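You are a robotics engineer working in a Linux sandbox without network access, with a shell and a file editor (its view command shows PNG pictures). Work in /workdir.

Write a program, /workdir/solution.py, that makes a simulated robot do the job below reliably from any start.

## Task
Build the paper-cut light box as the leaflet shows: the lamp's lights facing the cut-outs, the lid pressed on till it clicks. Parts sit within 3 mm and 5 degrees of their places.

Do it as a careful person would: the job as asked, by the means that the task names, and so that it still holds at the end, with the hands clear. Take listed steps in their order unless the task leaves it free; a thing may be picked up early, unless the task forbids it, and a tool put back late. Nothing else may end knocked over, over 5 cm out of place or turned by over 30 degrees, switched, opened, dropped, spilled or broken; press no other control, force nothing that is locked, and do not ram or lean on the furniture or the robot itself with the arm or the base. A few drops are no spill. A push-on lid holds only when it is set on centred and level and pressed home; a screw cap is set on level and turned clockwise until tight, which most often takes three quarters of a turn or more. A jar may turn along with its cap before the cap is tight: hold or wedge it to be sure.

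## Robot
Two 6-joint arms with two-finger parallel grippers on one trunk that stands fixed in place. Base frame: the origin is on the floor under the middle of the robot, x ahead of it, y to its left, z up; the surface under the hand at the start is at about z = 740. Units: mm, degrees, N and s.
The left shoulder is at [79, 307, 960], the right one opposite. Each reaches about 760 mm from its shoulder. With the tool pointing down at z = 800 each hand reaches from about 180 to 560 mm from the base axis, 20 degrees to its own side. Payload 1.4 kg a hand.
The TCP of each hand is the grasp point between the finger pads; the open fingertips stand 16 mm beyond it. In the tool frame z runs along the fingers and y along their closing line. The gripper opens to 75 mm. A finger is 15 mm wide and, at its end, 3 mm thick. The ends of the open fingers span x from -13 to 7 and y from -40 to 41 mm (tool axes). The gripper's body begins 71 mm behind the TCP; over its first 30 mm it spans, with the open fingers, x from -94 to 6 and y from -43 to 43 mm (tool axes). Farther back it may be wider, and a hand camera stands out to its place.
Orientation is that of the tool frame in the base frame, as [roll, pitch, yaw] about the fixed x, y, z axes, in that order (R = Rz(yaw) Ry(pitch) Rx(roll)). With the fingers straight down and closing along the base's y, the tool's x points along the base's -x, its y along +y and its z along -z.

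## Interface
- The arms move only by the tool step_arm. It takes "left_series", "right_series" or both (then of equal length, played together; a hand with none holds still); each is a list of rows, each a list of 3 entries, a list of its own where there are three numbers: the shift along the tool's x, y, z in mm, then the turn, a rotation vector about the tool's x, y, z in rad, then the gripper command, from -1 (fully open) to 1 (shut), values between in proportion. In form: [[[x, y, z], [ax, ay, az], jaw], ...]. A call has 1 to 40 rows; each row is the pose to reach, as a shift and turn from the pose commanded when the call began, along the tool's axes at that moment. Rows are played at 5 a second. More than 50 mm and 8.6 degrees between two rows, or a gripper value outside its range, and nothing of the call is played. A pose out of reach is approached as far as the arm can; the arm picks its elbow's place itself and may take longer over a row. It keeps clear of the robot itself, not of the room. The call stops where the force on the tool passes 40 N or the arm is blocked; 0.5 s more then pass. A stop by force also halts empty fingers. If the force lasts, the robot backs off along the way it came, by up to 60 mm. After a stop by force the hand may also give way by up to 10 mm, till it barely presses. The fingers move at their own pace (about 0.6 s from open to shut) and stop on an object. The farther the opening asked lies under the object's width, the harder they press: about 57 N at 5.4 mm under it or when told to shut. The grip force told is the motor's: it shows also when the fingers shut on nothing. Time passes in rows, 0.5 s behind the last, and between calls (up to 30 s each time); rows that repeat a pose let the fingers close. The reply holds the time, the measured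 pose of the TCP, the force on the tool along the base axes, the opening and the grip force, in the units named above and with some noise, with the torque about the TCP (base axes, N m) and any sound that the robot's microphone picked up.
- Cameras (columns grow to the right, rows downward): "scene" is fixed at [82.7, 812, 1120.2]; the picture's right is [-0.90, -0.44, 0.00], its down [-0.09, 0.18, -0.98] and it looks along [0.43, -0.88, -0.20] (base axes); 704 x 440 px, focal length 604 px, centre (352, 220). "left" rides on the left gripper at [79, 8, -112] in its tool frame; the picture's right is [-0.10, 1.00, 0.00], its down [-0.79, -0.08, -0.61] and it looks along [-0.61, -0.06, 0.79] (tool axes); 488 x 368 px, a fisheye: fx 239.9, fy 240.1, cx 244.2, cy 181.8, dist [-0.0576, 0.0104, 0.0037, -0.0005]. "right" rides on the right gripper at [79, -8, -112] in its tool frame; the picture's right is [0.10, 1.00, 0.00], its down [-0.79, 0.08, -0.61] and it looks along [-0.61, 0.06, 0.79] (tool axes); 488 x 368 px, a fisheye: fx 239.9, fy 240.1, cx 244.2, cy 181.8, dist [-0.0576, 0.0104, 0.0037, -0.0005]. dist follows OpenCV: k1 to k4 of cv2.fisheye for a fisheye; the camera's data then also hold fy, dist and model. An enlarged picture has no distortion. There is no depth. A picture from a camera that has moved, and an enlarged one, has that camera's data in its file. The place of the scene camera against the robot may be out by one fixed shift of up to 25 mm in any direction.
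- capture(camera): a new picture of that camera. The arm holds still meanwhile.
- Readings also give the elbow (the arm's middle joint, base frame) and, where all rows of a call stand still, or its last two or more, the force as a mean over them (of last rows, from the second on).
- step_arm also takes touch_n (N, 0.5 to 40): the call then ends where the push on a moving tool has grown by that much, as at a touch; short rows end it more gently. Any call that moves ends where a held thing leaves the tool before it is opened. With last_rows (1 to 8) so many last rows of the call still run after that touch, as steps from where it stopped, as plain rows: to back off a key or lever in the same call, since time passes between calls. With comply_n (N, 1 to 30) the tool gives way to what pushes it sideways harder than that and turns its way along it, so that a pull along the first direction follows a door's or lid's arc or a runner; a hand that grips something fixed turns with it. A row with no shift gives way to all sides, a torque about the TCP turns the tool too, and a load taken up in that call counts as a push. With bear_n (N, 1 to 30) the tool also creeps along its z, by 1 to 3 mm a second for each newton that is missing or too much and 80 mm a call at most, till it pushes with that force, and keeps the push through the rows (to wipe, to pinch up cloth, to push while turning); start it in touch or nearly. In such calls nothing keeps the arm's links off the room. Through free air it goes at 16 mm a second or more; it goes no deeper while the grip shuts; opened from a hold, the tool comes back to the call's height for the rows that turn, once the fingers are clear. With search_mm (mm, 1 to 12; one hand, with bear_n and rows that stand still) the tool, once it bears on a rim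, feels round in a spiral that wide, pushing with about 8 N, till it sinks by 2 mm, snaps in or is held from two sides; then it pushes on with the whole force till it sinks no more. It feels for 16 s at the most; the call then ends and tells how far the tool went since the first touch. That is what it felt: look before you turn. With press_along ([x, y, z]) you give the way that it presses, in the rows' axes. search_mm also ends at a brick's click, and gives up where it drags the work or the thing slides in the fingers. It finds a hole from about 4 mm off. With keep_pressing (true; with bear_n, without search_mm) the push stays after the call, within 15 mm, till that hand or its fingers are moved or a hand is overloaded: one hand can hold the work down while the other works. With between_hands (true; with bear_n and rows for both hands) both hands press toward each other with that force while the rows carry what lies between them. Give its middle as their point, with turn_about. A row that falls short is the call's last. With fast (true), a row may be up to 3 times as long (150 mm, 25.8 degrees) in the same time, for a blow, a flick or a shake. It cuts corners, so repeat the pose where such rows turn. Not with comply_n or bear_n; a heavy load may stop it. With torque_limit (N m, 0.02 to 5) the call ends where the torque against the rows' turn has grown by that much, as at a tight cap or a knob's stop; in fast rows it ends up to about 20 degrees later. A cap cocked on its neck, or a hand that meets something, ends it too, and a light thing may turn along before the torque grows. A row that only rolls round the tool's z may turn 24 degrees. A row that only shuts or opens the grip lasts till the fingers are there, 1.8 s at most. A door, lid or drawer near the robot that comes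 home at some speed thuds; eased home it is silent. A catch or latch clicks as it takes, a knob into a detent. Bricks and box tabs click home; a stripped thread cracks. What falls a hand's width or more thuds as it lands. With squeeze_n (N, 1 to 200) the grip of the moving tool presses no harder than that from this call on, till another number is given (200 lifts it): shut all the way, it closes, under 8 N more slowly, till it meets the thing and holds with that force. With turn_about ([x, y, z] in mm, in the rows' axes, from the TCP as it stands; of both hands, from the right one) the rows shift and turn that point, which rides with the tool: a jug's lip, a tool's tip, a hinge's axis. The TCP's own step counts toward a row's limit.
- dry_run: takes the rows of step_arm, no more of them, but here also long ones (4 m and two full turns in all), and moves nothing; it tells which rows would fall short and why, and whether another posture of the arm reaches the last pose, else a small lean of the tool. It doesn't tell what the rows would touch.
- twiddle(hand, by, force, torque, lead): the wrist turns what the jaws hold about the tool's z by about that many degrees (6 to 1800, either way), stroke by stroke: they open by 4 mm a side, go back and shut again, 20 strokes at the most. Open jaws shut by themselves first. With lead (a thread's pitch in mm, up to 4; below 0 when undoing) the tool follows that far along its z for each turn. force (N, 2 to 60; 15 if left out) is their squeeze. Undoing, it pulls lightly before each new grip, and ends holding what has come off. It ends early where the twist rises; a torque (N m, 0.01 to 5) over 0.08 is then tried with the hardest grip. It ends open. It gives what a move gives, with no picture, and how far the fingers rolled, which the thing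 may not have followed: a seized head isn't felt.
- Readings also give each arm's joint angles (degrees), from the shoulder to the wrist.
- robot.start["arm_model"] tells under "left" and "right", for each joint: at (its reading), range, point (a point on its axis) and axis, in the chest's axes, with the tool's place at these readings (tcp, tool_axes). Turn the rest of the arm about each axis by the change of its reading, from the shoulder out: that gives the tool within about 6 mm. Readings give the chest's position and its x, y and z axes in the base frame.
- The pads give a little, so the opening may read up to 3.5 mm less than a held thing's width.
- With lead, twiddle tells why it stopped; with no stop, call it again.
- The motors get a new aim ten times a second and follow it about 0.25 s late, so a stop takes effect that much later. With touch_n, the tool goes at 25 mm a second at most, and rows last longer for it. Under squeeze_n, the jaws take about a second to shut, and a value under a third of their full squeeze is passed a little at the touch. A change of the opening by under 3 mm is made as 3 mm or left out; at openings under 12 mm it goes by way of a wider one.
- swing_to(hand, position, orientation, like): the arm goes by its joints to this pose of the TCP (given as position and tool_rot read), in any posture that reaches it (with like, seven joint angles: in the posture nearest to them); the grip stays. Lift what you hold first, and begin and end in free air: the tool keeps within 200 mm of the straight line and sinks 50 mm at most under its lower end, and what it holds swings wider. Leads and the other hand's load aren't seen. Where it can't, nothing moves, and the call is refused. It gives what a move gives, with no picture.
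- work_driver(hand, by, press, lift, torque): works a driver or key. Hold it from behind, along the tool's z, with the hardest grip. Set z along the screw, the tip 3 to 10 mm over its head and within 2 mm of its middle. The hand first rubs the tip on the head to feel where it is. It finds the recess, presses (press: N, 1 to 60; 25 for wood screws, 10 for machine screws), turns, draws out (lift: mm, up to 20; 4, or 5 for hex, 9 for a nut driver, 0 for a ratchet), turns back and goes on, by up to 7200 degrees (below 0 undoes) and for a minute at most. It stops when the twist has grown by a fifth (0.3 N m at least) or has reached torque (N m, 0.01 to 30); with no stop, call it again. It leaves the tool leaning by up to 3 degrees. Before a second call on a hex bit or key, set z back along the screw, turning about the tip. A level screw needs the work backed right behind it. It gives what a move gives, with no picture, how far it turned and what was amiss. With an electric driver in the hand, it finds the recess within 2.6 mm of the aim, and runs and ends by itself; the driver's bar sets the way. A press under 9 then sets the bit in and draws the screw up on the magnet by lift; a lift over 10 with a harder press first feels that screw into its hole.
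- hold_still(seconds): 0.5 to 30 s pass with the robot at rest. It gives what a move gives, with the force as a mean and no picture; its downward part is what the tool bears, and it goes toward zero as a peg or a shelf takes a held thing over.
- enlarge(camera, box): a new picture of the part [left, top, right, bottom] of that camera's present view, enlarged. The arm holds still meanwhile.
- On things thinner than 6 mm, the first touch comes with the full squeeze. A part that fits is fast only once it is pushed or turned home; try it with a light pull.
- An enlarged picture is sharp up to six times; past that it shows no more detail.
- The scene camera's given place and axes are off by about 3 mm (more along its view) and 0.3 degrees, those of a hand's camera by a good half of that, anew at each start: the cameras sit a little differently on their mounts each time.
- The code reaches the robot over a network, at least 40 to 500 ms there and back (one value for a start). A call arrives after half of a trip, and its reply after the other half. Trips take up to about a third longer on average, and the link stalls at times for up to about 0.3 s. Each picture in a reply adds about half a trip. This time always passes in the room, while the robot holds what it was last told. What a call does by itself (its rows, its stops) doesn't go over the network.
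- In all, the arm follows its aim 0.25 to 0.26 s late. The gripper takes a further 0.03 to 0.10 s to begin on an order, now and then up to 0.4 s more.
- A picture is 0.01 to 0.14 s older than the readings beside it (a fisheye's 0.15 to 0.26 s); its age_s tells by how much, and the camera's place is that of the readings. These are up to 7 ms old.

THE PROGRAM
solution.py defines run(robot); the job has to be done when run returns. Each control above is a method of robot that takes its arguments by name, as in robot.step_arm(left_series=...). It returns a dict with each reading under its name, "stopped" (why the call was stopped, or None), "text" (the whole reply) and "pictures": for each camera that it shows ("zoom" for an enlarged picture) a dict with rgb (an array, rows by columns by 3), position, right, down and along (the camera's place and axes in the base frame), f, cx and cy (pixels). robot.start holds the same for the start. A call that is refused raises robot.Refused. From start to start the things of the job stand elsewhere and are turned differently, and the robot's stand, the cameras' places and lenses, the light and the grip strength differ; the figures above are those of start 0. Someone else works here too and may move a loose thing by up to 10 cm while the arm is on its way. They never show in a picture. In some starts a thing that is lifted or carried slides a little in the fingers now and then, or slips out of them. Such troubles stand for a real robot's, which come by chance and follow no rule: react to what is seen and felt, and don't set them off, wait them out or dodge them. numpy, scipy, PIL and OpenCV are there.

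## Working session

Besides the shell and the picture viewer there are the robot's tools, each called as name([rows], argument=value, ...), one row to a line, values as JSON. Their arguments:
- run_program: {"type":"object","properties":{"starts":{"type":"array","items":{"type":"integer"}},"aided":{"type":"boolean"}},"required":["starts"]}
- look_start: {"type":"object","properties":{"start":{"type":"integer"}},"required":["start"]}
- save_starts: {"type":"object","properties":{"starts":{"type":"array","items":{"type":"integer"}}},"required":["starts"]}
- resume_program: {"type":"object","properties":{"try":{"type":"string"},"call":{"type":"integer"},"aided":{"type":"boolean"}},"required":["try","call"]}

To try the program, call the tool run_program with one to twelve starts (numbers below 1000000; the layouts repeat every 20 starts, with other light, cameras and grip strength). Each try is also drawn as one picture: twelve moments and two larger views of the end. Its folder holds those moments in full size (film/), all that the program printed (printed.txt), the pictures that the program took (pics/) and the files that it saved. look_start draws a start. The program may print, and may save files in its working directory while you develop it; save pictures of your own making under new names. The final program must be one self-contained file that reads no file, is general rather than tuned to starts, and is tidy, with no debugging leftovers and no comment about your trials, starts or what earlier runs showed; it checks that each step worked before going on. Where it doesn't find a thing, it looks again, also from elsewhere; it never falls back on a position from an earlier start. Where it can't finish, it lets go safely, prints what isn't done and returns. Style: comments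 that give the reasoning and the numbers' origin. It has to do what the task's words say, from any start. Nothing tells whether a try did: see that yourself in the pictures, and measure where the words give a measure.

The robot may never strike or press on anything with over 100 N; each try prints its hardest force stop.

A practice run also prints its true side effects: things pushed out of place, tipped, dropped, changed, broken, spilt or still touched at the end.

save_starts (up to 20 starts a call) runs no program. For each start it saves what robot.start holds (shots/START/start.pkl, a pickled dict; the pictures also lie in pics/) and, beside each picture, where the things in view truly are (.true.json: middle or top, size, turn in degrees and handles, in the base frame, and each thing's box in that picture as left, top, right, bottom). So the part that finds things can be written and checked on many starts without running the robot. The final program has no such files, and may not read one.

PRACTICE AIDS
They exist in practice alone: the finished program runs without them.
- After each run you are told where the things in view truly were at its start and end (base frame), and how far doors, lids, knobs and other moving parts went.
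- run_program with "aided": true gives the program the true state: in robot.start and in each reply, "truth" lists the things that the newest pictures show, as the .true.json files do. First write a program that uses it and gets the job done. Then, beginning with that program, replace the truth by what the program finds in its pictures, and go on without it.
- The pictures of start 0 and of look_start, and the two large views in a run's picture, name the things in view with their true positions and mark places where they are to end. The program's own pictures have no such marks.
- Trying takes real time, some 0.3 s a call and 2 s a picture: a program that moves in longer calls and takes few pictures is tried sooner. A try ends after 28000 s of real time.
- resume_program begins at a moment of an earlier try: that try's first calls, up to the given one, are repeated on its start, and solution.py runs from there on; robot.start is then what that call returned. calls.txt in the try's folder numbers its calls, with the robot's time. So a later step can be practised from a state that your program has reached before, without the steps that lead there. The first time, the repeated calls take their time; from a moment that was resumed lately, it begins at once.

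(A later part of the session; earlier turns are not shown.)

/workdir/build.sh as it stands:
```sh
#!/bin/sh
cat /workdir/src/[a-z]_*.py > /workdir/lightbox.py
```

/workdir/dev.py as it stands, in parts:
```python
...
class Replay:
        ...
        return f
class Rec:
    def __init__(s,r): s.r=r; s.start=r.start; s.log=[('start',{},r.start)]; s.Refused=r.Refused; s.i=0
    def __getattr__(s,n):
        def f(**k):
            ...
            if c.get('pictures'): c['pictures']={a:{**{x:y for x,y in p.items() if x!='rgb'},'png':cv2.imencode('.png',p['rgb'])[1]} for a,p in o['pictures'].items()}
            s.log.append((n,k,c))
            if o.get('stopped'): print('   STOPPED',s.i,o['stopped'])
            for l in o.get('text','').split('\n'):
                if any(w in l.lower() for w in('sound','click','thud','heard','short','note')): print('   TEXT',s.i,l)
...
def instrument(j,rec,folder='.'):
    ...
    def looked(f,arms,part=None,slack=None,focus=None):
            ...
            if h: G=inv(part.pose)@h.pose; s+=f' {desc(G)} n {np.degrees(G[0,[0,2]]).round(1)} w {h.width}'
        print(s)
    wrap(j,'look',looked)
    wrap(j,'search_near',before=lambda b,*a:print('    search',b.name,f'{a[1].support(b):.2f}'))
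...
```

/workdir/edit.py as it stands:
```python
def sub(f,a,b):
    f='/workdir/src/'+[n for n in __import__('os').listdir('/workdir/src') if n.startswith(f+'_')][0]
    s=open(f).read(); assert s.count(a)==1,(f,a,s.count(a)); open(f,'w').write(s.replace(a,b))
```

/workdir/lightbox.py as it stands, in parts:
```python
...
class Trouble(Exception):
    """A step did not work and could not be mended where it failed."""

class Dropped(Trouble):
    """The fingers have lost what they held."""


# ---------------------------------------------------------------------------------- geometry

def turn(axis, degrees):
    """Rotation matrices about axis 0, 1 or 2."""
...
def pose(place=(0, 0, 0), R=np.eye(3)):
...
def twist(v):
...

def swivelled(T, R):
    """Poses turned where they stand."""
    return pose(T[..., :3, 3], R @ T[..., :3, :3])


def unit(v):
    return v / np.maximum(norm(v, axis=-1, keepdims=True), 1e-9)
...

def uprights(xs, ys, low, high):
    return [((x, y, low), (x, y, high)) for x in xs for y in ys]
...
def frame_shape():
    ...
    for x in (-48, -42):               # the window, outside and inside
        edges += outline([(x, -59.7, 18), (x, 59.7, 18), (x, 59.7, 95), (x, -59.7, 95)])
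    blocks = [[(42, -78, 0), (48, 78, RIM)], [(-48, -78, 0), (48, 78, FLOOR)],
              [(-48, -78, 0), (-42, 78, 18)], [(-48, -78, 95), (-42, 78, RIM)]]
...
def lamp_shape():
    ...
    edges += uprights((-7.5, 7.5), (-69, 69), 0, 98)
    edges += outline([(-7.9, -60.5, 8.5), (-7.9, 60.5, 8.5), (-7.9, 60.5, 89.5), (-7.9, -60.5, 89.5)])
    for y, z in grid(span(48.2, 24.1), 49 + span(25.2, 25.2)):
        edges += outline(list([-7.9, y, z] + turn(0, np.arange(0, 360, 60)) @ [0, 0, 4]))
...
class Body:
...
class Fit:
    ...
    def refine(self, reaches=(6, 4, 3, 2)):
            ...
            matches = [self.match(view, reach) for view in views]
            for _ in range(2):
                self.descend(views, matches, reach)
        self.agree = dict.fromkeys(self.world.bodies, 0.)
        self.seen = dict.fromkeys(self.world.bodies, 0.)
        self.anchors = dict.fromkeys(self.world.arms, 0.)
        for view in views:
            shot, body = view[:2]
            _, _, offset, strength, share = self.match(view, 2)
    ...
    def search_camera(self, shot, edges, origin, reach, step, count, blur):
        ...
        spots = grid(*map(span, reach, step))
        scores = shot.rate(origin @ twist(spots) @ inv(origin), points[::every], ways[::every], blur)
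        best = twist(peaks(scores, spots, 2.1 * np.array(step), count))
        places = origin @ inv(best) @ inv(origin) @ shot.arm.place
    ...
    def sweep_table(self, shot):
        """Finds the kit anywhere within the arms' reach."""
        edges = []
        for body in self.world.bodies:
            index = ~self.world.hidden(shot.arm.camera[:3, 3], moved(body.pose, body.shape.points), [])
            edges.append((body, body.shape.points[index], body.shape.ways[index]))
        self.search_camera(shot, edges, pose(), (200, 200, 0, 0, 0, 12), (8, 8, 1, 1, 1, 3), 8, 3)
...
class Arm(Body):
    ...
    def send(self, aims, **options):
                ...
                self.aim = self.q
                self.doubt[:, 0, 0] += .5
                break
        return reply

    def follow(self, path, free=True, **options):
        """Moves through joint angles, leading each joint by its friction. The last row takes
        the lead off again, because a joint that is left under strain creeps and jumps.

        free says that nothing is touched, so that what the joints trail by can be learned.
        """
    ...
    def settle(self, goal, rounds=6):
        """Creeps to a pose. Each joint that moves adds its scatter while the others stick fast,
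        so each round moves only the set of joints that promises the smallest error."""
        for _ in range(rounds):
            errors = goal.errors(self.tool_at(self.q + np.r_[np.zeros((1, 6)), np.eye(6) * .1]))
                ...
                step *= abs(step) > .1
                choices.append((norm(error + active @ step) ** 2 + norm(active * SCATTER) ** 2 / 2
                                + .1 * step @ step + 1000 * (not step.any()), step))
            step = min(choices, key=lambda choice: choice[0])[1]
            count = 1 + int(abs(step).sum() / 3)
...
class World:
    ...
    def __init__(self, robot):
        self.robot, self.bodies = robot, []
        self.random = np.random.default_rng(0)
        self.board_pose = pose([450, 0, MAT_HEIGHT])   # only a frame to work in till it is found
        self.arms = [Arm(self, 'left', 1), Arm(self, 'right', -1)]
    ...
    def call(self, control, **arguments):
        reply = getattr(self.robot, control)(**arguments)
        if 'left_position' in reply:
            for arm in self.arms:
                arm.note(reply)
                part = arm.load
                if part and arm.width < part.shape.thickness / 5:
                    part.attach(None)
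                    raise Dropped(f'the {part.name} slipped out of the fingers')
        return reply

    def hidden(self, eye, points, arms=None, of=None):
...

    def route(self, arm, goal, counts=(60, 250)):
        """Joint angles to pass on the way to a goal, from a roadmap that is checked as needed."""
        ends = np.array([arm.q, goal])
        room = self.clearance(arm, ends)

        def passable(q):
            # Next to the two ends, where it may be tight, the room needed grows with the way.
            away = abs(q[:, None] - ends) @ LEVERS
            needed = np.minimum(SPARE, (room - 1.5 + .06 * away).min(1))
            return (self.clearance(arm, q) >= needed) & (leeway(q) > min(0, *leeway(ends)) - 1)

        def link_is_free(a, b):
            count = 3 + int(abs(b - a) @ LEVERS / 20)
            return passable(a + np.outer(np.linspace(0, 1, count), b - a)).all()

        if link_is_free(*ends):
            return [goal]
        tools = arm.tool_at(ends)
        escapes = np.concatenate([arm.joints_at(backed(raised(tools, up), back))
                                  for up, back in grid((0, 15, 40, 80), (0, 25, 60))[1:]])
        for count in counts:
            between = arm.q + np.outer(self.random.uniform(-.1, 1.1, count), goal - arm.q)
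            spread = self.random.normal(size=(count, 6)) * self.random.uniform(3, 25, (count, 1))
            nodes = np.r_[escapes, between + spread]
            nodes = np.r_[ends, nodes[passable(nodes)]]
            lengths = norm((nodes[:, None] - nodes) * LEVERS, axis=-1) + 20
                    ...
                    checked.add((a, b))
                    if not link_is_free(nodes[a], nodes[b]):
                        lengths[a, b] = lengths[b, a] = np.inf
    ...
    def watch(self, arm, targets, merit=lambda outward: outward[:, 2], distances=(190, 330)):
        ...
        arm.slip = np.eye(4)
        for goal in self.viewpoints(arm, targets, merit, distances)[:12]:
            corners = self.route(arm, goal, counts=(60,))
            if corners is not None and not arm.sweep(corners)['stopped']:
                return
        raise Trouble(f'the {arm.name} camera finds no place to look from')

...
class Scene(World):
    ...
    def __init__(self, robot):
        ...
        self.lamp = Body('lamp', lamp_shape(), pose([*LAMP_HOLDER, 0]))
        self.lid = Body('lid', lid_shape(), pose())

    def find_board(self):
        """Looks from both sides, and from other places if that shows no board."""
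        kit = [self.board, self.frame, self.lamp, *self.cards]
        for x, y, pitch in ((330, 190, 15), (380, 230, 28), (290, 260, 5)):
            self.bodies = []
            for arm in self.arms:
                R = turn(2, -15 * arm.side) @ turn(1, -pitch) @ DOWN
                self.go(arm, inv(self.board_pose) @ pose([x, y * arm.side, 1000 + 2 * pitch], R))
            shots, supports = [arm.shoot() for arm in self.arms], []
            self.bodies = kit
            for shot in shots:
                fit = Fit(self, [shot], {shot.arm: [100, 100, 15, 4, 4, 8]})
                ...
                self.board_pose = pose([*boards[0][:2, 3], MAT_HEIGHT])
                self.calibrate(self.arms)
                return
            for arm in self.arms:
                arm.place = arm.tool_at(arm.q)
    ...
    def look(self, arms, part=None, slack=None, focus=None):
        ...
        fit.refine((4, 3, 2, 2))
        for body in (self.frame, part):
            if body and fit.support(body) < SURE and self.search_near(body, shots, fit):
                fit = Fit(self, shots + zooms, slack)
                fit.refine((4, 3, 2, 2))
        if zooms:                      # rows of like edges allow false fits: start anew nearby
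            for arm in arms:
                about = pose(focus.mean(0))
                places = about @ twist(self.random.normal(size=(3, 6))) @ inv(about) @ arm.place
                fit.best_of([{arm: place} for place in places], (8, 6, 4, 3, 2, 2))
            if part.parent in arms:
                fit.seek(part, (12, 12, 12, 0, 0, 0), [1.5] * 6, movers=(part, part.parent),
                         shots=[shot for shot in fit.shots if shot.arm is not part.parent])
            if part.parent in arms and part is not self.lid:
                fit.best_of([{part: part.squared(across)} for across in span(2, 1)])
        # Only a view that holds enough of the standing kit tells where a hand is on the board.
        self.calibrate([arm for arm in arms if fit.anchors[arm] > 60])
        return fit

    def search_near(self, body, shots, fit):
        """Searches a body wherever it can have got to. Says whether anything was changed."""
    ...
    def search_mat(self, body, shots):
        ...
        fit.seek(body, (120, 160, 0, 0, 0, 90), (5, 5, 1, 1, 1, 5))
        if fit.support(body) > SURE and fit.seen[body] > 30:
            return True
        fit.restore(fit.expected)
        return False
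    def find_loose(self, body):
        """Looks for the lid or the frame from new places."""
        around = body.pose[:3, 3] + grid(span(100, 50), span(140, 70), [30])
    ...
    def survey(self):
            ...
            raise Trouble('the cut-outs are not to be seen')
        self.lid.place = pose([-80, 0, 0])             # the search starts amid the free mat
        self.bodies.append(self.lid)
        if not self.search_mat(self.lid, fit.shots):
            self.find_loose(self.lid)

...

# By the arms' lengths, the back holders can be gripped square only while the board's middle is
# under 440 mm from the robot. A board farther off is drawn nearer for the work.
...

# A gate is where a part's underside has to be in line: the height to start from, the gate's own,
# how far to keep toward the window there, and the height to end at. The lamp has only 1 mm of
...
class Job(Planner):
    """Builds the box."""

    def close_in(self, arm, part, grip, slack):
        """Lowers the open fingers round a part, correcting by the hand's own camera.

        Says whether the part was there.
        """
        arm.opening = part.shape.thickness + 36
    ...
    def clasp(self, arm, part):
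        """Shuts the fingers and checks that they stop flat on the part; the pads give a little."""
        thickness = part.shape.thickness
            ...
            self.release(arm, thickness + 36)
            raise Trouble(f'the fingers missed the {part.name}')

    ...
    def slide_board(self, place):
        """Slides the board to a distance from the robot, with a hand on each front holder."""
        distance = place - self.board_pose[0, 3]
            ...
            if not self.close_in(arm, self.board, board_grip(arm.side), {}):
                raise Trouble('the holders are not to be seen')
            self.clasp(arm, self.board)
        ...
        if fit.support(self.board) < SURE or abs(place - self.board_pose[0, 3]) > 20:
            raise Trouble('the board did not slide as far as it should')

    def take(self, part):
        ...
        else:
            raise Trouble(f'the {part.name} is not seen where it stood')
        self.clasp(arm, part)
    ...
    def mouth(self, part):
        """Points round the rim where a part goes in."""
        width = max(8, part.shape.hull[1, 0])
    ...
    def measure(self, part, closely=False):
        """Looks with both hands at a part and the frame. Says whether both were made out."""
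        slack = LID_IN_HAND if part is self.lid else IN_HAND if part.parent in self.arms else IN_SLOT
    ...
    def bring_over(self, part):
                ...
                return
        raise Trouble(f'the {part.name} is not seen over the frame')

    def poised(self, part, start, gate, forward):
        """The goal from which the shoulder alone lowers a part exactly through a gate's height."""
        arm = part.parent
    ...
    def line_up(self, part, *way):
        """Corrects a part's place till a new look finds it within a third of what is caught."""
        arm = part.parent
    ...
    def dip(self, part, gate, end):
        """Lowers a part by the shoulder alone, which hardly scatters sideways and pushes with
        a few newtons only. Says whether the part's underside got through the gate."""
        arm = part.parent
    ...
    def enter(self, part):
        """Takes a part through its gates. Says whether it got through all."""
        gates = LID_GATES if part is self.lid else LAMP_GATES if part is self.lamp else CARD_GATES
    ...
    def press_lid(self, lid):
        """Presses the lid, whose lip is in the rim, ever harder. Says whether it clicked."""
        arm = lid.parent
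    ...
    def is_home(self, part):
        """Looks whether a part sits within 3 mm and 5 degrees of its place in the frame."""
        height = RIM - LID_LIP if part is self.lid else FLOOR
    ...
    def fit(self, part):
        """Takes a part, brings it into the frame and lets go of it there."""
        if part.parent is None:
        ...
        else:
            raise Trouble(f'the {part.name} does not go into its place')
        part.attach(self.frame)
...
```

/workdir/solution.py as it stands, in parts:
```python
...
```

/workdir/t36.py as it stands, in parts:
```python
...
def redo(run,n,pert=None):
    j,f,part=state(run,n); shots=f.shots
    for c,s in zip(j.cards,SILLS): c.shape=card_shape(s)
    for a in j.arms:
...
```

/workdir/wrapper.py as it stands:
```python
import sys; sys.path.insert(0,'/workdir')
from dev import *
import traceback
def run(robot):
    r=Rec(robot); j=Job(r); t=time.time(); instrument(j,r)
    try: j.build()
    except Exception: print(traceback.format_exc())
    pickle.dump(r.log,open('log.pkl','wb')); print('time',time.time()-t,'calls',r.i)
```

```bash
cd /workdir && python - <<'E'
from edit import sub
sub('e','''                fit.best_of([{part: part.squared(across)} for across in span(2, 1)])
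''','''                places = [part.squared(across) for across in span(1.5, 1.5)]
                fit.best_of([{part: place} for place in places]
                            + [{part: places[1], part.parent: part.pose @ inv(places[1])}])
''')
E
sed -i 's/    for c,s in zip(j.cards,SILLS): c.shape=card_shape(s)/&\n    j.lamp.shape=lamp_shape()/' t36.py
./build.sh; (python t36.py runs/017_start101 6 7 8 10 11 12 13 > /tmp/a.txt 2>&1 & python t36.py runs/016_start0 48 49 50 51 52 53 56 60 63 65 > /tmp/b.txt 2>&1; wait); cat /tmp/a.txt /tmp/b.txt | grep -v old
```

```text
6 10s  brd 0.75 frm 0.80 [60.2 -1.5  0.1] part 0.66/582 [  2.2  12.5 119.6   0.5  -1.4  -1.5] th 35.5 cam low tcp [-0.4  3.2 98.1] [0.2 0.1]
7 7s  brd 0.75 frm 0.80 [60.1 -1.6  0.1] part 0.67/569 [  2.3   2.  121.9  -0.   -1.5  -0.4] th 35.5 cam low tcp [-0.4  3.3 98. ] [0.3 0.1]
8 7s  brd 0.76 frm 0.80 [60.1 -1.6  0.1] part 0.68/569 [  3.    1.6 122.4  -0.1  -1.6  -0.6] th 35.5 cam low tcp [-0.4  3.2 98. ] [0.3 0. ]
10 8s  brd 0.75 frm 0.81 [60.1 -1.5  0.1] part 0.66/567 [  2.6   0.7 121.3  -0.4  -1.6  -0.7] th 35.5 cam low tcp [-0.4  3.2 98.1] [0.3 0. ]
11 11s  brd 0.76 frm 0.80 [60.1 -1.5  0.1] part 0.67/569 [  1.    2.9 123.2  -0.3  -1.7  -0.4] th 35.4 cam low tcp [-0.4  3.3 98.1] [0.3 0.1]
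12 2s  brd 0.77 frm 0.73 [59.9 -2.1 -0.3] part 0.52/233 [ 2.3 -1.6 74.7  0.7 -0.   0.1] th 34.5 cam low tcp [ -6.3   6.4 103.9] [1.4 2.4]
13 0s  brd 0.67 frm 0.58 [58.6 -2.3 -0.9] part 0.55/177 [ 0.1  1.5 45.   0.9 -0.2 -0.9] th 33.7 cam low tcp [ -6.1   2.4 102. ] [1.6 2.7]
48 5s  brd 0.86 frm 0.80 [59.5 -0.7  0.4] part 0.75/632 [ 10.3   0.4 129.7   0.8  -0.2   1.4] th 61.5 cam low tcp [-5.3 49.3 87. ] [ 1.3 -1.5]
49 6s  brd 0.64 frm 0.76 [58.9 -1.2  0.2] part 0.76/611 [  2.3   0.7 118.7   0.8   1.1   2.6] th 59.2 cam low tcp [-3.5 41.7 79. ] [ 0.8 -0.9]
50 7s  brd 0.86 frm 0.79 [59.5 -0.8  0.3] part 0.78/605 [  4.4   2.6 117.9   0.3   2.2   0.5] th 63.1 cam low tcp [ 0.3 44.9 79.6] [-0.   0.2]
51 7s  brd 0.88 frm 0.80 [59.1 -1.3  0.4] part 0.76/683 [  4.7   2.1 118.    0.1   3.5   0.8] th 63.9 cam low tcp [ 0.3 45.1 90. ] [-0.1 -0. ]
52 6s  brd 0.89 frm 0.81 [59.3 -1.4  0.3] part 0.78/634 [  6.   -2.5 118.1   0.    2.9   2.1] th 66.0 cam low tcp [ 0.4 45.  86.8] [-0.2 -0.1]
53 8s  brd 0.85 frm 0.80 [59.4 -1.5  0.3] part 0.80/572 [ 11.4  -9.5 117.9  -0.    3.3   0.1] th 66.9 cam low tcp [ 3.1 52.1 82.1] [-0.8  1.4]
56 8s  brd 0.88 frm 0.80 [60.5 -0.2  0.5] part 0.74/601 [ 10.8  -6.6 118.9  -1.3  -0.7   0.1] th 69.9 cam low tcp [-0.3 47.2 86.2] [0.1 0.3]
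60 5s  brd 0.88 frm 0.82 [60.6 -0.5  0.3] part 0.74/591 [ -5.3   0.1 109.   -0.7   3.3   0.6] th 71.8 cam low tcp [ 0.2 45.9 81.7] [-0.8 -0.1]
63 11s  brd 0.73 frm 0.53 [ 63.2 -12.   -1.9] part 0.72/463 [-14.2  -0.2  96.3  -4.   -2.2   0.1] th 73.7 cam low tcp [ 0.6 46.2 80.5] [-0.7  0.2]
65 7s  brd 0.79 frm 0.81 [ 58.1 -14.5  -3.4] part 0.76/579 [  2.8   0.8 119.5  -4.2  -7.2   1.2] th 73.1 cam low tcp [ 0.4 45.7 80. ] [-0.3 -0.1]
```

```bash
cd /workdir && python - <<'E'
from edit import sub
sub('a','''def swivelled(T, R):
    """Poses turned where they stand."""
    return pose(T[..., :3, 3], R @ T[..., :3, :3])


''','')
sub('a','''    edges += outline([(-7.9, -60.5, 8.5), (-7.9, 60.5, 8.5), (-7.9, 60.5, 89.5), (-7.9, -60.5, 89.5)])
''','''    edges += upright_outline(-7.9, 60.5, 8.5, 89.5)
''')
sub('a','''        edges += outline([(x, -59.7, 18), (x, 59.7, 18), (x, 59.7, 95), (x, -59.7, 95)])
''','''        edges += upright_outline(x, 59.7, 18, 95)
''')
sub('a','''def uprights(xs''','''def upright_outline(x, y, low, high):
    return outline([(x, -y, low), (x, y, low), (x, y, high), (x, -y, high)])


def uprights(xs''')
sub('c','''        so each round moves only the set of joints that promises the smallest error."""
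''','''        so of the sets of joints that can get there, each round moves the one that scatters least.
        """
''')
sub('c','''                choices.append((norm(error + active @ step) ** 2 + norm(active * SCATTER) ** 2 / 2
                                + .1 * step @ step + 1000 * (not step.any()), step))
''','''                left = error + active @ step
                cost = left @ left + norm(active * SCATTER) ** 2 / 2 + .1 * step @ step
                choices.append(((not step.any(), abs(left).max() > .8, cost), step))
''')
sub('d','''        self.robot, self.bodies = robot, []
''','''        self.robot, self.bodies = robot, []
        self.snaps = 0                 # how many the microphone has picked up
''')
sub('d','''        reply = getattr(self.robot, control)(**arguments)
        if 'left_position' in reply:
''','''        try:
            reply = getattr(self.robot, control)(**arguments)
        except self.robot.Refused as refusal:
            raise Trouble(f'the robot refused a call: {refusal}') from refusal
        self.snaps += 'snap' in reply['text']
        if 'left_position' in reply:
''')
sub('d','''    def route(self, arm, goal, counts=(60, 250)):
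        """Joint angles to pass on the way to a goal, from a roadmap that is checked as needed."""
''','''    def route(self, arm, goal, efforts=((60, SPARE), (250, SPARE), (250, SPARE / 2))):
        """Joint angles to pass on the way to a goal, from a roadmap that is checked as needed.

        Each effort gives a number of random places to try and the room to keep.
        """
''')
sub('d','''        def passable(q):
''','''        def passable(q, spare):
''')
sub('d','''np.minimum(SPARE, (room - 1.5''','''np.minimum(spare, (room - 1.5''')
sub('d','''        def link_is_free(a, b):
            count = 3 + int(abs(b - a) @ LEVERS / 20)
            return passable(a + np.outer(np.linspace(0, 1, count), b - a)).all()

        if link_is_free(*ends):
''','''        def link_is_free(a, b, spare):
            count = 3 + int(abs(b - a) @ LEVERS / 20)
            return passable(np.linspace(a, b, count), spare).all()

        if link_is_free(*ends, SPARE):
''')
sub('d','''grid((0, 15, 40, 80), (0, 25, 60))[1:]])
        for count in counts:
''','''grid((0, 15, 40, 80, 120), (0, 25, 60))[1:]])
        for count, spare in efforts:
''')
sub('d','''nodes[passable(nodes)]]''','''nodes[passable(nodes, spare)]]''')
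sub('d','''link_is_free(nodes[a], nodes[b]):''','''link_is_free(nodes[a], nodes[b], spare):''')
sub('d','''        for goal in self.viewpoints(arm, targets, merit, distances)[:12]:
            corners = self.route(arm, goal, counts=(60,))
            if corners is not None and not arm.sweep(corners)['stopped']:
                return
''','''        for _ in range(2):
            for goal in self.viewpoints(arm, targets, merit, distances)[:12]:
                corners = self.route(arm, goal, efforts=[(60, SPARE)])
                if corners is not None and not arm.sweep(corners)['stopped']:
                    return
            self.park(arm)
''')
sub('e','''        kit = [self.board, self.frame, self.lamp, *self.cards]
        for x, y, pitch in ((330, 190, 15), (380, 230, 28), (290, 260, 5)):
            self.bodies = []
            for arm in self.arms:
''','''        for x, y, pitch in ((330, 190, 15), (380, 230, 28), (290, 260, 5)):
            for arm in self.arms:      # these places are 130 mm over all that stands on the board
''')
sub('e','''            self.bodies = kit
''','')
sub('e','''                self.calibrate(self.arms)
                return
''','''                for arm in self.arms:
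                    arm.stations = []
                self.calibrate(self.arms)
                return
''')
sub('e','''        self.lid = Body('lid', lid_shape(), pose())
''','''        self.lid = Body('lid', lid_shape(), pose())
        self.bodies = [self.board, self.frame, self.lamp, *self.cards]
''')
sub('e','''        for body in (self.frame, part):
            if body and fit.support(body) < SURE and self.search_near(body, shots, fit):
''','''        for body, enough in ((self.frame, SURE if zooms else LIKELY), (part, SURE)):
            if body and fit.support(body) < enough and self.search_near(body, shots, fit):
''')
sub('e','''        if zooms:                      # rows of like edges allow false fits: start anew nearby
            for arm in arms:
                about = pose(focus.mean(0))
                places = about @ twist(self.random.normal(size=(3, 6))) @ inv(about) @ arm.place
                fit.best_of([{arm: place} for place in places], (8, 6, 4, 3, 2, 2))
            if part.parent in arms:
                fit.seek(part, (12, 12, 12, 0, 0, 0), [1.5] * 6, movers=(part, part.parent),
                         shots=[shot for shot in fit.shots if shot.arm is not part.parent])
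            if part.parent in arms and part is not self.lid:
                places = [part.squared(across) for across in span(1.5, 1.5)]
                fit.best_of([{part: place} for place in places]
                            + [{part: places[1], part.parent: part.pose @ inv(places[1])}])
''','''        if zooms:
            self.try_rivals(fit, part, pose(focus.mean(0)))
''')
sub('e','''    def search_near(self''','''    def try_rivals(self, fit, part, centre):
        """Rows of like edges allow false fits, so the fit starts anew from places nearby."""
        for arm in self.arms:
            places = centre @ twist(self.random.normal(size=(3, 6))) @ inv(centre) @ arm.place
            fit.best_of([{arm: place} for place in places], (8, 6, 4, 3, 2, 2))
        hand = part.parent
        if hand in self.arms:
            fit.seek(part, (12, 12, 12, 0, 0, 0), [1.5] * 6, movers=(part, hand),
                     shots=[shot for shot in fit.shots if shot.arm is not hand])
        if hand in self.arms and part is not self.lid:
            # Its own hand sees a panel edge-on, and may have taken one face for the other.
            places = [part.squared(across) for across in (0, -1.5, 1.5)]
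            fit.best_of([{part: places[0], hand: part.pose @ inv(places[0])}]
                        + [{part: place} for place in places])

    def search_near(self''')
sub('e','''        if fit.support(body) > SURE and fit.seen[body] > 30:
            return True
''','''        others = [other for other in self.bodies[1:] if body not in (other, other.parent)
                  and other.parent not in self.arms]
        mistaken = any(norm((other.pose - body.pose)[:2, 3]) < 20 for other in others)
        if fit.support(body) > SURE and fit.seen[body] > 30 and not mistaken:
            return True
''')
sub('e','''        """Looks for the lid or the frame from new places."""''','''        """Looks from new places for a thing that someone has moved."""''')
sub('e','''        self.lid.place = pose([-80, 0, 0])             # the search starts amid the free mat
        self.bodies.append(self.lid)
''','''        self.lid.place = pose([-80, 0, 0])             # the search starts amid the free mat
        if self.lid not in self.bodies:
            self.bodies.append(self.lid)
''')
E
cat > src/g_job.py <<'E'


# ------------------------------------------------------------------------------------ the job

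IN_HOLDER = [.3, 1, .1, .1, 1, .2]     # slacks of a panel: it has 0.8 mm of play in its holder,
IN_HAND = [1.5, 4, 4, 3, 1, 1]         # may turn and slide between the pads,
IN_SLOT = [1, 1, 3, 1, .3, .3]         # and is guided in the frame
LID_IN_HAND = [2, 2, 2, 3, 3, 3]

# By the arms' lengths, the back holders can be gripped square only while the board's middle is
# under 440 mm from the robot. A board farther off is drawn nearer for the work.
FARTHEST, HANDY = 440, 420

# A gate is where a part's underside has to be in line: the height to start from, the gate's own,
# how far to keep toward the window there, and the height to end at. The lamp has only 1 mm of
# play to the back wall, so it passes the rim farther forward and is lined up again inside.
CARD_GATES = [(RIM + 5, RIB_TOP - 3, 0, RIB_TOP - 7)]
LAMP_GATES = [(RIM + 5, RIM, 1.2, RIM - 4.5), (RIM - 4, RIB_TOP - 1, 0, RIB_TOP - 7)]
LID_GATES = [(RIM + 5, RIM - 1, 0, RIM - 4.5)]


class Job(Planner):
    """Builds the box."""

    def __init__(self, robot):
        super().__init__(robot)
        self.fitted = []
        self.clicked = False
        self.taken_from = None         # the pose in which the part in hand stood
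        self.board_place = None        # how far from the robot the board lay at first

    # ---- gripping

    def close_in(self, arm, part, grip, slack):
        """Lowers the open fingers round a part, correcting by the hand's own camera.

        Says whether the part was there.
        """
        arm.opening = part.shape.thickness + 36
        self.go(arm, part.pose @ raised(grip, APPROACH))
        for height in (15, 0, 0):
            expected = part.pose
            fit = self.look([arm], part, slack)
            if fit.support(part) < LIKELY - .1 or norm(gap(expected, part.pose)[:3]) > 15:
                arm.glide(raised(arm.pose, APPROACH))
                return False
            tool = part.pose @ raised(grip, height)
            if norm(gap(arm.pose, tool)[:3]) > 8:
                arm.glide(tool)
            # Across the fingers it has to be right, along them less so.
            probes = np.array([[0, 0, 10], [-45, 0, -10], [0, 0, -45]])
            arm.settle(Goal(tool, probes, tool, [2, 1.2, 2]), 3)
        return True

    def clasp(self, arm, part):
        """Shuts the fingers and checks that they stop flat on the part; the pads give a little."""
        thickness = part.shape.thickness
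        if not thickness / 5 < arm.grip(0) < 1.15 * thickness:
            self.release(arm, thickness + 36)
            raise Trouble(f'the fingers missed the {part.name}')

    def release(self, arm, opening, height=APPROACH):
        if arm.load:
            arm.load.attach(None)
        arm.grip(opening)
        arm.glide(raised(arm.pose, height), free=False)

    def take(self, part):
        """Grips a panel in its holder, or the lid on the mat."""
        for _ in range(3):
            arm, grip = self.plan(part)
            expected = part.pose
            if self.close_in(arm, part, grip, {part: STANDING if part is self.lid else IN_HOLDER}):
                break
            if part.parent is None and norm(gap(expected, part.pose)[:3]) < 15:
                self.find_loose(part)
        else:
            raise Trouble(f'the {part.name} is not seen where it stood')
        self.clasp(arm, part)
        if part.parent is None:
            self.taken_from = part.pose
        part.attach(arm)
        arm.doubt[1:4, 0, 0] += .1     # its weight adds to the sag
        if part is not self.lid:
            part.place = part.squared()

    def lift(self, part):
        """Draws a held part straight up, clear of the holder or the frame."""
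        arm, height = part.parent, part.pose[2, 3]
        at_frame = norm((part.pose - self.frame.pose)[:2, 3]) < 60
        rise = (HOVER if at_frame else LIFT) - height
        if rise > 3:
            arm.glide(raised(arm.pose, rise), step=4, free=False)

    def put_back(self, part):
        """Sets a held part down where it was taken, lining it up just over the holder."""
        arm = part.parent
        self.lift(part)
        self.go(arm, raised(self.taken_from, LIFT) @ inv(part.place))
        for _ in range(3):
            self.look([arm], part, {part: IN_HAND})
            tool = raised(self.taken_from, HOLDER_HEIGHT + 4) @ inv(part.place)
            arm.settle(self.carrying(part, tolerance=[.8, 2, 2], tool=tool))
        arm.glide(self.taken_from @ inv(part.place), step=3, free=False)
        self.release(arm, part.shape.thickness + 36)
        part.place = self.taken_from

    # ---- moving the board

    def slide_board(self, place):
        """Slides the board to a distance from the robot, with a hand on each front holder."""
        for arm in self.arms:
            if not self.close_in(arm, self.board, board_grip(arm.side), {}):
                raise Trouble('the holders are not to be seen')
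            self.clasp(arm, self.board)
        distance = place - self.board_pose[0, 3]
        starts = np.array([arm.pose for arm in self.arms])
        # The hands take turns. A step of 15 mm turns the board by less than 2 degrees.
        for done in np.linspace(0, distance, 2 + int(abs(distance) / 15))[1:]:
            for arm, start in zip(self.arms, starts):
                arm.glide(pose([done, 0, 0]) @ start, step=4, free=False)
        before, after = starts[:, :3, 3], np.array([arm.pose[:3, 3] for arm in self.arms])
        left, right = (after - before) * [1, 1, 0]
        yaw = np.degrees((right[0] - left[0]) / norm(before[0] - before[1]))
        middle = before.mean(0)
        self.move_board(pose(middle + (left + right) / 2, turn(2, yaw)) @ pose(-middle))
        for arm in self.arms:
            arm.grip(self.board.shape.thickness + 36)
        fit = self.look(self.arms, slack={self.frame: NUDGED})
        for arm in self.arms:          # up till the fingers are over the cut-out between them
            arm.glide(raised(arm.pose, 115), free=False)
        if fit.support(self.board) < SURE or abs(place - self.board_pose[0, 3]) > 20:
            raise Trouble('the board did not slide as far as it should')

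    # ---- putting a part in

    def carrying(self, part, height=None, tolerance=1, tool=None):
        """The goal that holds a part over its place, judged at its lower corners and above them."""
        marks = np.r_[part.shape.corners[::2], [[0, 0, 30]]]
        tool = self.seat_pose(part, height) @ inv(part.place) if tool is None else tool
        return Goal(tool, moved(part.place, marks), self.frame.pose, tolerance)

    def mouth(self, part):
        """Points round the rim where a part goes in."""
        width = max(8, part.shape.hull[1, 0])
        return moved(self.seat_pose(part, RIM), grid((-width, width), span(68, 34), [1]))

    def measure(self, part, closely=False):
        """Looks with both hands at a part and the frame. Says whether both were made out."""
        slack = IN_HAND if part.parent in self.arms else IN_SLOT
        slack = {part: LID_IN_HAND if part is self.lid else slack, self.frame: NUDGED}
        focus = np.r_[self.mouth(part), moved(part.pose, .7 * part.shape.corners)]
        fit = self.look(self.arms, part, slack, focus if closely else None)
        return min(fit.support(part), fit.support(self.frame)) > LIKELY

    def look_on(self, arm, part):
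        """Puts a hand where it sees a part's face, the rim and the slots from a slant."""
        targets = np.r_[self.mouth(part), moved(part.pose, part.shape.points[::12]),
                        moved(self.frame.pose, grid((-49, 49), span(78, 39), [RIM + 1]))]
        self.watch(arm, targets,
                   lambda way: -6 * (abs(way[:, 0]) - .65) ** 2 - 7 * (way[:, 2] - .52) ** 2)

    def bring_over(self, part):
        """Carries a part over its place, with the other hand looking on."""
        arm = part.parent
        for attempt in range(4):
            if self.carrying(part, HOVER, 8).miss(arm) > 1:
                self.go(arm, self.carrying(part, HOVER).tool)
            self.look_on(self.other(arm), part)
            if self.measure(part, closely=True):
                if self.carrying(part, HOVER, 25).miss(arm) < 1:
                    return
            elif attempt == 1:
                self.find_loose(self.frame)
        raise Trouble(f'the {part.name} is not seen over the frame')

    def poised(self, part, start, gate, forward):
        """The goal from which the shoulder alone lowers a part exactly through a gate's height."""
        arm = part.parent
        q = arm.joints_at(pose([-forward, 0, 0]) @ self.carrying(part, gate).tool)
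        tool = arm.tool_at(q - (start - gate) * arm.descent(q, part.place[:3, 3]))
        return self.carrying(part, start, [.8, .6 if part is self.lamp else 1, 2], tool)

    def line_up(self, part, *way):
        """Corrects a part's place till a new look finds it within a third of what is caught."""
        arm = part.parent
        if self.poised(part, *way).miss(arm) > 4:
            arm.glide(self.poised(part, *way).tool, step=4)
        for leniency in (1.2, 1.3, 1.5, 1.7, 1.9, 2.2):
            arm.settle(self.poised(part, *way), 8)
            if self.poised(part, *way).miss(arm) > 5:  # it must be resting on something
                return False
            if self.measure(part, closely=True) and self.poised(part, *way).miss(arm) < leniency:
                return True
        return False

    def dip(self, part, gate, end):
        """Lowers a part by the shoulder alone, which hardly scatters sideways and pushes with
        a few newtons only. Says whether the part's underside got through the gate."""
        arm = part.parent
        for extra in (0, 0, 2, 4):     # the slots' chamfers need a little push
            above = part.pose[2, 3] - end
            if above > 1.2 + extra / 3:
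                step = (above + extra) * arm.descent(arm.q, part.place[:3, 3])
                arm.follow(arm.q + np.outer([.25, .5, .75, 1], step), free=False)
        return moved(part.pose, part.shape.corners[::2])[:, 2].max() < max(gate, end + 3)

    def enter(self, part):
        """Takes a part through its gates. Says whether it got through all."""
        gates = LID_GATES if part is self.lid else LAMP_GATES if part is self.lamp else CARD_GATES
        return all(self.line_up(part, start, gate, forward) and self.dip(part, gate, end)
                   for start, gate, forward, end in gates)

    def slide_down(self, part):
        """Lowers a panel in its slot. Says whether it went on, and in the right slot.

        That is checked after the first 30 mm: from deeper down, a panel that is drawn out again
        may wedge and lift the light frame.
        """
        arm = part.parent
        release = release_heights(part, self.frame, inv(part.place)[None])[0]
        first = max(RIB_TOP - 30, release)
        arm.glide(self.carrying(part, first).tool, step=4, free=False)
        if not self.measure(part) or self.carrying(part, first, [5, 6, 12]).miss(arm) > 1:
            return False
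        for _ in range(2):
            if part.pose[2, 3] > release + 6:
                arm.glide(self.carrying(part, release).tool, step=4, free=False)
                self.measure(part)
        return True

    def press_lid(self, lid):
        """Presses the lid, whose lip is in the rim, ever harder. Says whether it clicked."""
        arm, snaps = lid.parent, self.snaps
        self.measure(lid)
        if self.carrying(lid, RIM - 4, 3).miss(arm) > 1:
            return False
        rest = arm.q
        for newtons in range(3, 34, 3):                # push fits take 6 to 30 N
            if arm.press(rest, newtons)['stopped'] or self.snaps > snaps:
                break
        arm.press(arm.q, 0)
        self.clicked = self.snaps > snaps
        return self.clicked

    def home_pose(self, part):
        return self.seat_pose(part, RIM - LID_LIP if part is self.lid else FLOOR)

    def is_home(self, part):
        """Looks whether a part sits within 3 mm and 5 degrees of its place in the frame."""
        if not self.measure(part, closely=True) or (part is self.lid and not self.clicked):
            return False
        error = gap(self.home_pose(part), part.pose)
        return norm(error[:3]) < 3 and norm(error[3:]) < 5

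    def insert(self, part):
        """Takes a part, brings it into the frame and lets go of it there."""
        self.take(part)
        arm, finish = part.parent, self.press_lid if part is self.lid else self.slide_down
        for _ in range(4):
            self.lift(part)
            self.bring_over(part)
            if self.enter(part) and finish(part):
                break
        else:
            raise Trouble(f'the {part.name} does not go into its place')
        part.attach(None)
        part.place = self.home_pose(part)              # a panel slides the rest by its weight
        part.attach(self.frame)
        self.release(arm, part.shape.thickness + (30 if part is self.lid else 13), 30)

    def trace(self, part):
        """Notes where a part that slipped out has most likely landed: straight below."""
        place, along = part.pose[:3, 3], part.pose[:3, 0]
        if norm(place[:2] - self.home_pose(part)[:2, 3]) < 6:
            part.place = self.home_pose(part)
            part.attach(self.frame)
        elif norm(place[:2] - self.taken_from[:2, 3]) < 15:
            part.place = self.taken_from
        else:
            part.place = pose(place * [1, 1, 0], turn(2, np.degrees(np.arctan2(along[1], along[0]))))

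    def fit(self, part):
        """Gets a part home from wherever it is, and makes sure by a look."""
        if part.parent is self.frame:                  # a second look, from other places
            for arm in self.arms:
                self.look_on(arm, part)
            if self.is_home(part):
                return
        if not self.clicked:           # a lid that has clicked would lift the whole box
            self.insert(part)
        if not self.is_home(part):
            raise Trouble(f'the {part.name} is not seen in its place')

    # ---- the order of the work

    def withdraw(self):
        """Sets down what is held, lets go and draws both hands back."""
        for arm in self.arms:
            if arm.load:
                self.put_back(arm.load)
            elif arm.opening == 0:
                self.release(arm, 60)
        for arm in self.arms:
            self.park(arm)

    def attempt(self, step, *arguments):
        """Does a step. After trouble it starts over with free hands and a fresh look."""
        for left in reversed(range(5)):
            try:
                return step(*arguments)
            except Trouble as trouble:
                if isinstance(trouble, Dropped):
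                    self.trace(*arguments)
                if not left:
                    raise
                print(f'Trying again: {trouble}.')
            self.withdraw()
            if self.look(self.arms, slack={self.frame: NUDGED}).support(self.board) < LIKELY:
                self.find_board()

    def parts(self):
        return [*self.cards, self.lamp, self.lid]

    def build(self):
        self.attempt(self.survey)
        self.board_place = self.board_pose[0, 3]
        if self.board_place > FARTHEST:
            self.attempt(self.slide_board, HANDY)
        for part in self.parts():
            self.attempt(self.fit, part)
            self.fitted.append(part)

    def tidy_up(self):
        """Frees the hands and puts the board back, just short of the leaflet behind it."""
        self.withdraw()
        if self.board_place and self.board_place - self.board_pose[0, 3] > 25:
            self.attempt(self.slide_board, self.board_place - 5)
            self.withdraw()


def run(robot):
    job = Job(robot)
    try:
        job.build()
    except Trouble as trouble:
        missing = ', '.join(part.name for part in job.parts() if part not in job.fitted)
        print(f'Not fitted: {missing}, because {trouble}.')
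    try:
        job.tidy_up()
    except Trouble as trouble:
        print(f'Not tidied up, because {trouble}.')
E
./build.sh; awk 'length>100{print FILENAME": "FNR}' lightbox.py; python -m pyflakes lightbox.py 2>&1 | head
```

```text
lightbox.py: 525
lightbox.py: 534
lightbox.py: 1579
python3.13: No module named pyflakes
```

```bash
cd /workdir && python - <<'E'
from edit import sub
sub('a','''class Dropped(Trouble):
    """The fingers have lost what they held."""
''','''class Dropped(Trouble):
    """The fingers have lost what they held."""

    def __init__(self, part):
        super().__init__(f'the {part.name} slipped out of the fingers')
        self.part = part
''')
sub('d','''                arm.note(reply)
                part = arm.load
                if part and arm.width < part.shape.thickness / 5:
                    part.attach(None)
                    raise Dropped(f'the {part.name} slipped out of the fingers')
        return reply
''','''                arm.note(reply)
        return reply
''')
sub('c','''                self.doubt[:, 0, 0] += .5
                break
        return reply
''','''                self.doubt[:, 0, 0] += .5
                break
        for arm in self.world.arms:
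            part = arm.load
            if part and arm.width < part.shape.thickness / 5:
                part.attach(None)
                raise Dropped(part)
        return reply
''')
sub('g','''        for left in reversed(range(5)):
            try:
                return step(*arguments)
            except Trouble as trouble:
                if isinstance(trouble, Dropped):
                    self.trace(*arguments)
                if not left:
                    raise
                print(f'Trying again: {trouble}.')
            self.withdraw()
            if self.look(self.arms, slack={self.frame: NUDGED}).support(self.board) < LIKELY:
                self.find_board()
''','''        for tries in range(1, TRIES + 1):
            try:
                if tries > 1:
                    self.withdraw()
                    fit = self.look(self.arms, slack={self.frame: NUDGED})
                    if fit.support(self.board) < LIKELY:
                        self.find_board()
                return step(*arguments)
            except Trouble as trouble:
                if isinstance(trouble, Dropped):
                    self.trace(trouble.part)
                if tries == TRIES:
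                    raise
                print(f'Trying again, because {trouble}.')
''')
sub('g','''LID_GATES = [(RIM + 5, RIM - 1, 0, RIM - 4.5)]
''','''LID_GATES = [(RIM + 5, RIM - 1, 0, RIM - 4.5)]
TRIES = 5
''')
sub('g','''        self.withdraw()
        if self.board_place and self.board_place - self.board_pose[0, 3] > 25:
            self.attempt(self.slide_board, self.board_place - 5)
            self.withdraw()
''','''        if self.board_place and self.board_place - self.board_pose[0, 3] > 25:
            self.attempt(self.withdraw)
            self.attempt(self.slide_board, self.board_place - 5)
        self.attempt(self.withdraw)
''')
sub('g','''        place, along = part.pose[:3, 3], part.pose[:3, 0]
''','''        place, (x, y) = part.pose[:3, 3], part.pose[:2, 0]
''')
sub('g','''np.degrees(np.arctan2(along[1], along[0]))))''','''np.degrees(np.arctan2(y, x))))''')
sub('b','''        scores = shot.rate(origin @ twist(spots) @ inv(origin), points[::every], ways[::every], blur)
''','''        shifts = origin @ twist(spots) @ inv(origin)
        scores = shot.rate(shifts, points[::every], ways[::every], blur)
''')
sub('b','''        edges = []
        for body in self.world.bodies:
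            index = ~self.world.hidden(shot.arm.camera[:3, 3], moved(body.pose, body.shape.points), [])
''','''        eye, edges = shot.arm.camera[:3, 3], []
        for body in self.world.bodies:
            index = ~self.world.hidden(eye, moved(body.pose, body.shape.points), arms=[])
''')
s=open('dev.py').read()
s=s.replace("""            s.log.append((n,k,c))
""","""            s.log.append((n,k,c))
            for t in things(o): s.truth[t['name']]=t
""").replace("s.Refused=r.Refused; s.i=0","s.Refused=r.Refused; s.i=0; s.truth={}")
s=s.replace("class Rec:","""def things(o):
    t=o.get('truth') or []
    return t.get('things',[]) if isinstance(t,dict) else t
class Rec:""")
s=s.replace("""        print(s)
""","""        T=getattr(rec,'truth',{}); p=[t for k,t in T.items() if part and part is not j.board and (k.startswith(part.name) or k.endswith(part.name) or part.name+' panel' in k)]
        if p and len(arms)==2 and 'light box frame' in T:
            F=T['light box frame']; p=p[0]; yaw=np.degrees(np.arctan2(*(j.board_pose@j.frame.pose)[[1,0],0]))
            true=turn(2,-yaw)@(np.array(p['centre'])-F['centre'])+[0,0,58]
            err=moved(inv(j.frame.pose)@part.pose,[part.shape.hull.mean(0)])[0]-true
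            s+=f' ERR {err.round(1)}'+(' BIG' if abs(err).max()>2.2 else '')
        print(s)
""")
open('dev.py','w').write(s)
open('wrapper.py','w').write('''import sys; sys.path.insert(0,'/workdir')
from dev import *
import traceback,shutil
def run(robot):
    shutil.copy('/workdir/lightbox.py','code.py')
    out=sys.stdout; sys.stdout=open('dev.txt','w',buffering=1)
    r=Rec(robot); t=time.time(); J=lb.Job
    def make(robot):
        j=J(robot); instrument(j,r); return j
    lb.Job=make
    try: lb.run(r)
    except Exception: print(traceback.format_exc())
    pickle.dump(r.log,open('log.pkl','wb')); print('END time',round(time.time()-t),'calls',r.i)
    sys.stdout=out
    L=open('dev.txt').read().split('\\n')
    print(*[l[:150] for l in L if l.startswith(('Try','Not','END','Traceback'))][-8:],sep='\\n'); print('fails',sum('FAIL' in l for l in L),'big',sum('BIG' in l for l in L))
''')
E
./build.sh; cp wrapper.py solution.py; awk 'length>100{print FILENAME": "FNR}' lightbox.py; python - <<'E'
import sys; sys.path.insert(0,'/workdir')
from dev import *
r=Replay('/workdir/runs/017_start100/log.pkl'); j=Job(r); j.survey(); print(gap(pose(),j.board_pose),r.i)
E
```

```text
[470.6  -82.35 746.98   0.01  -0.02  -2.28] 8
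```

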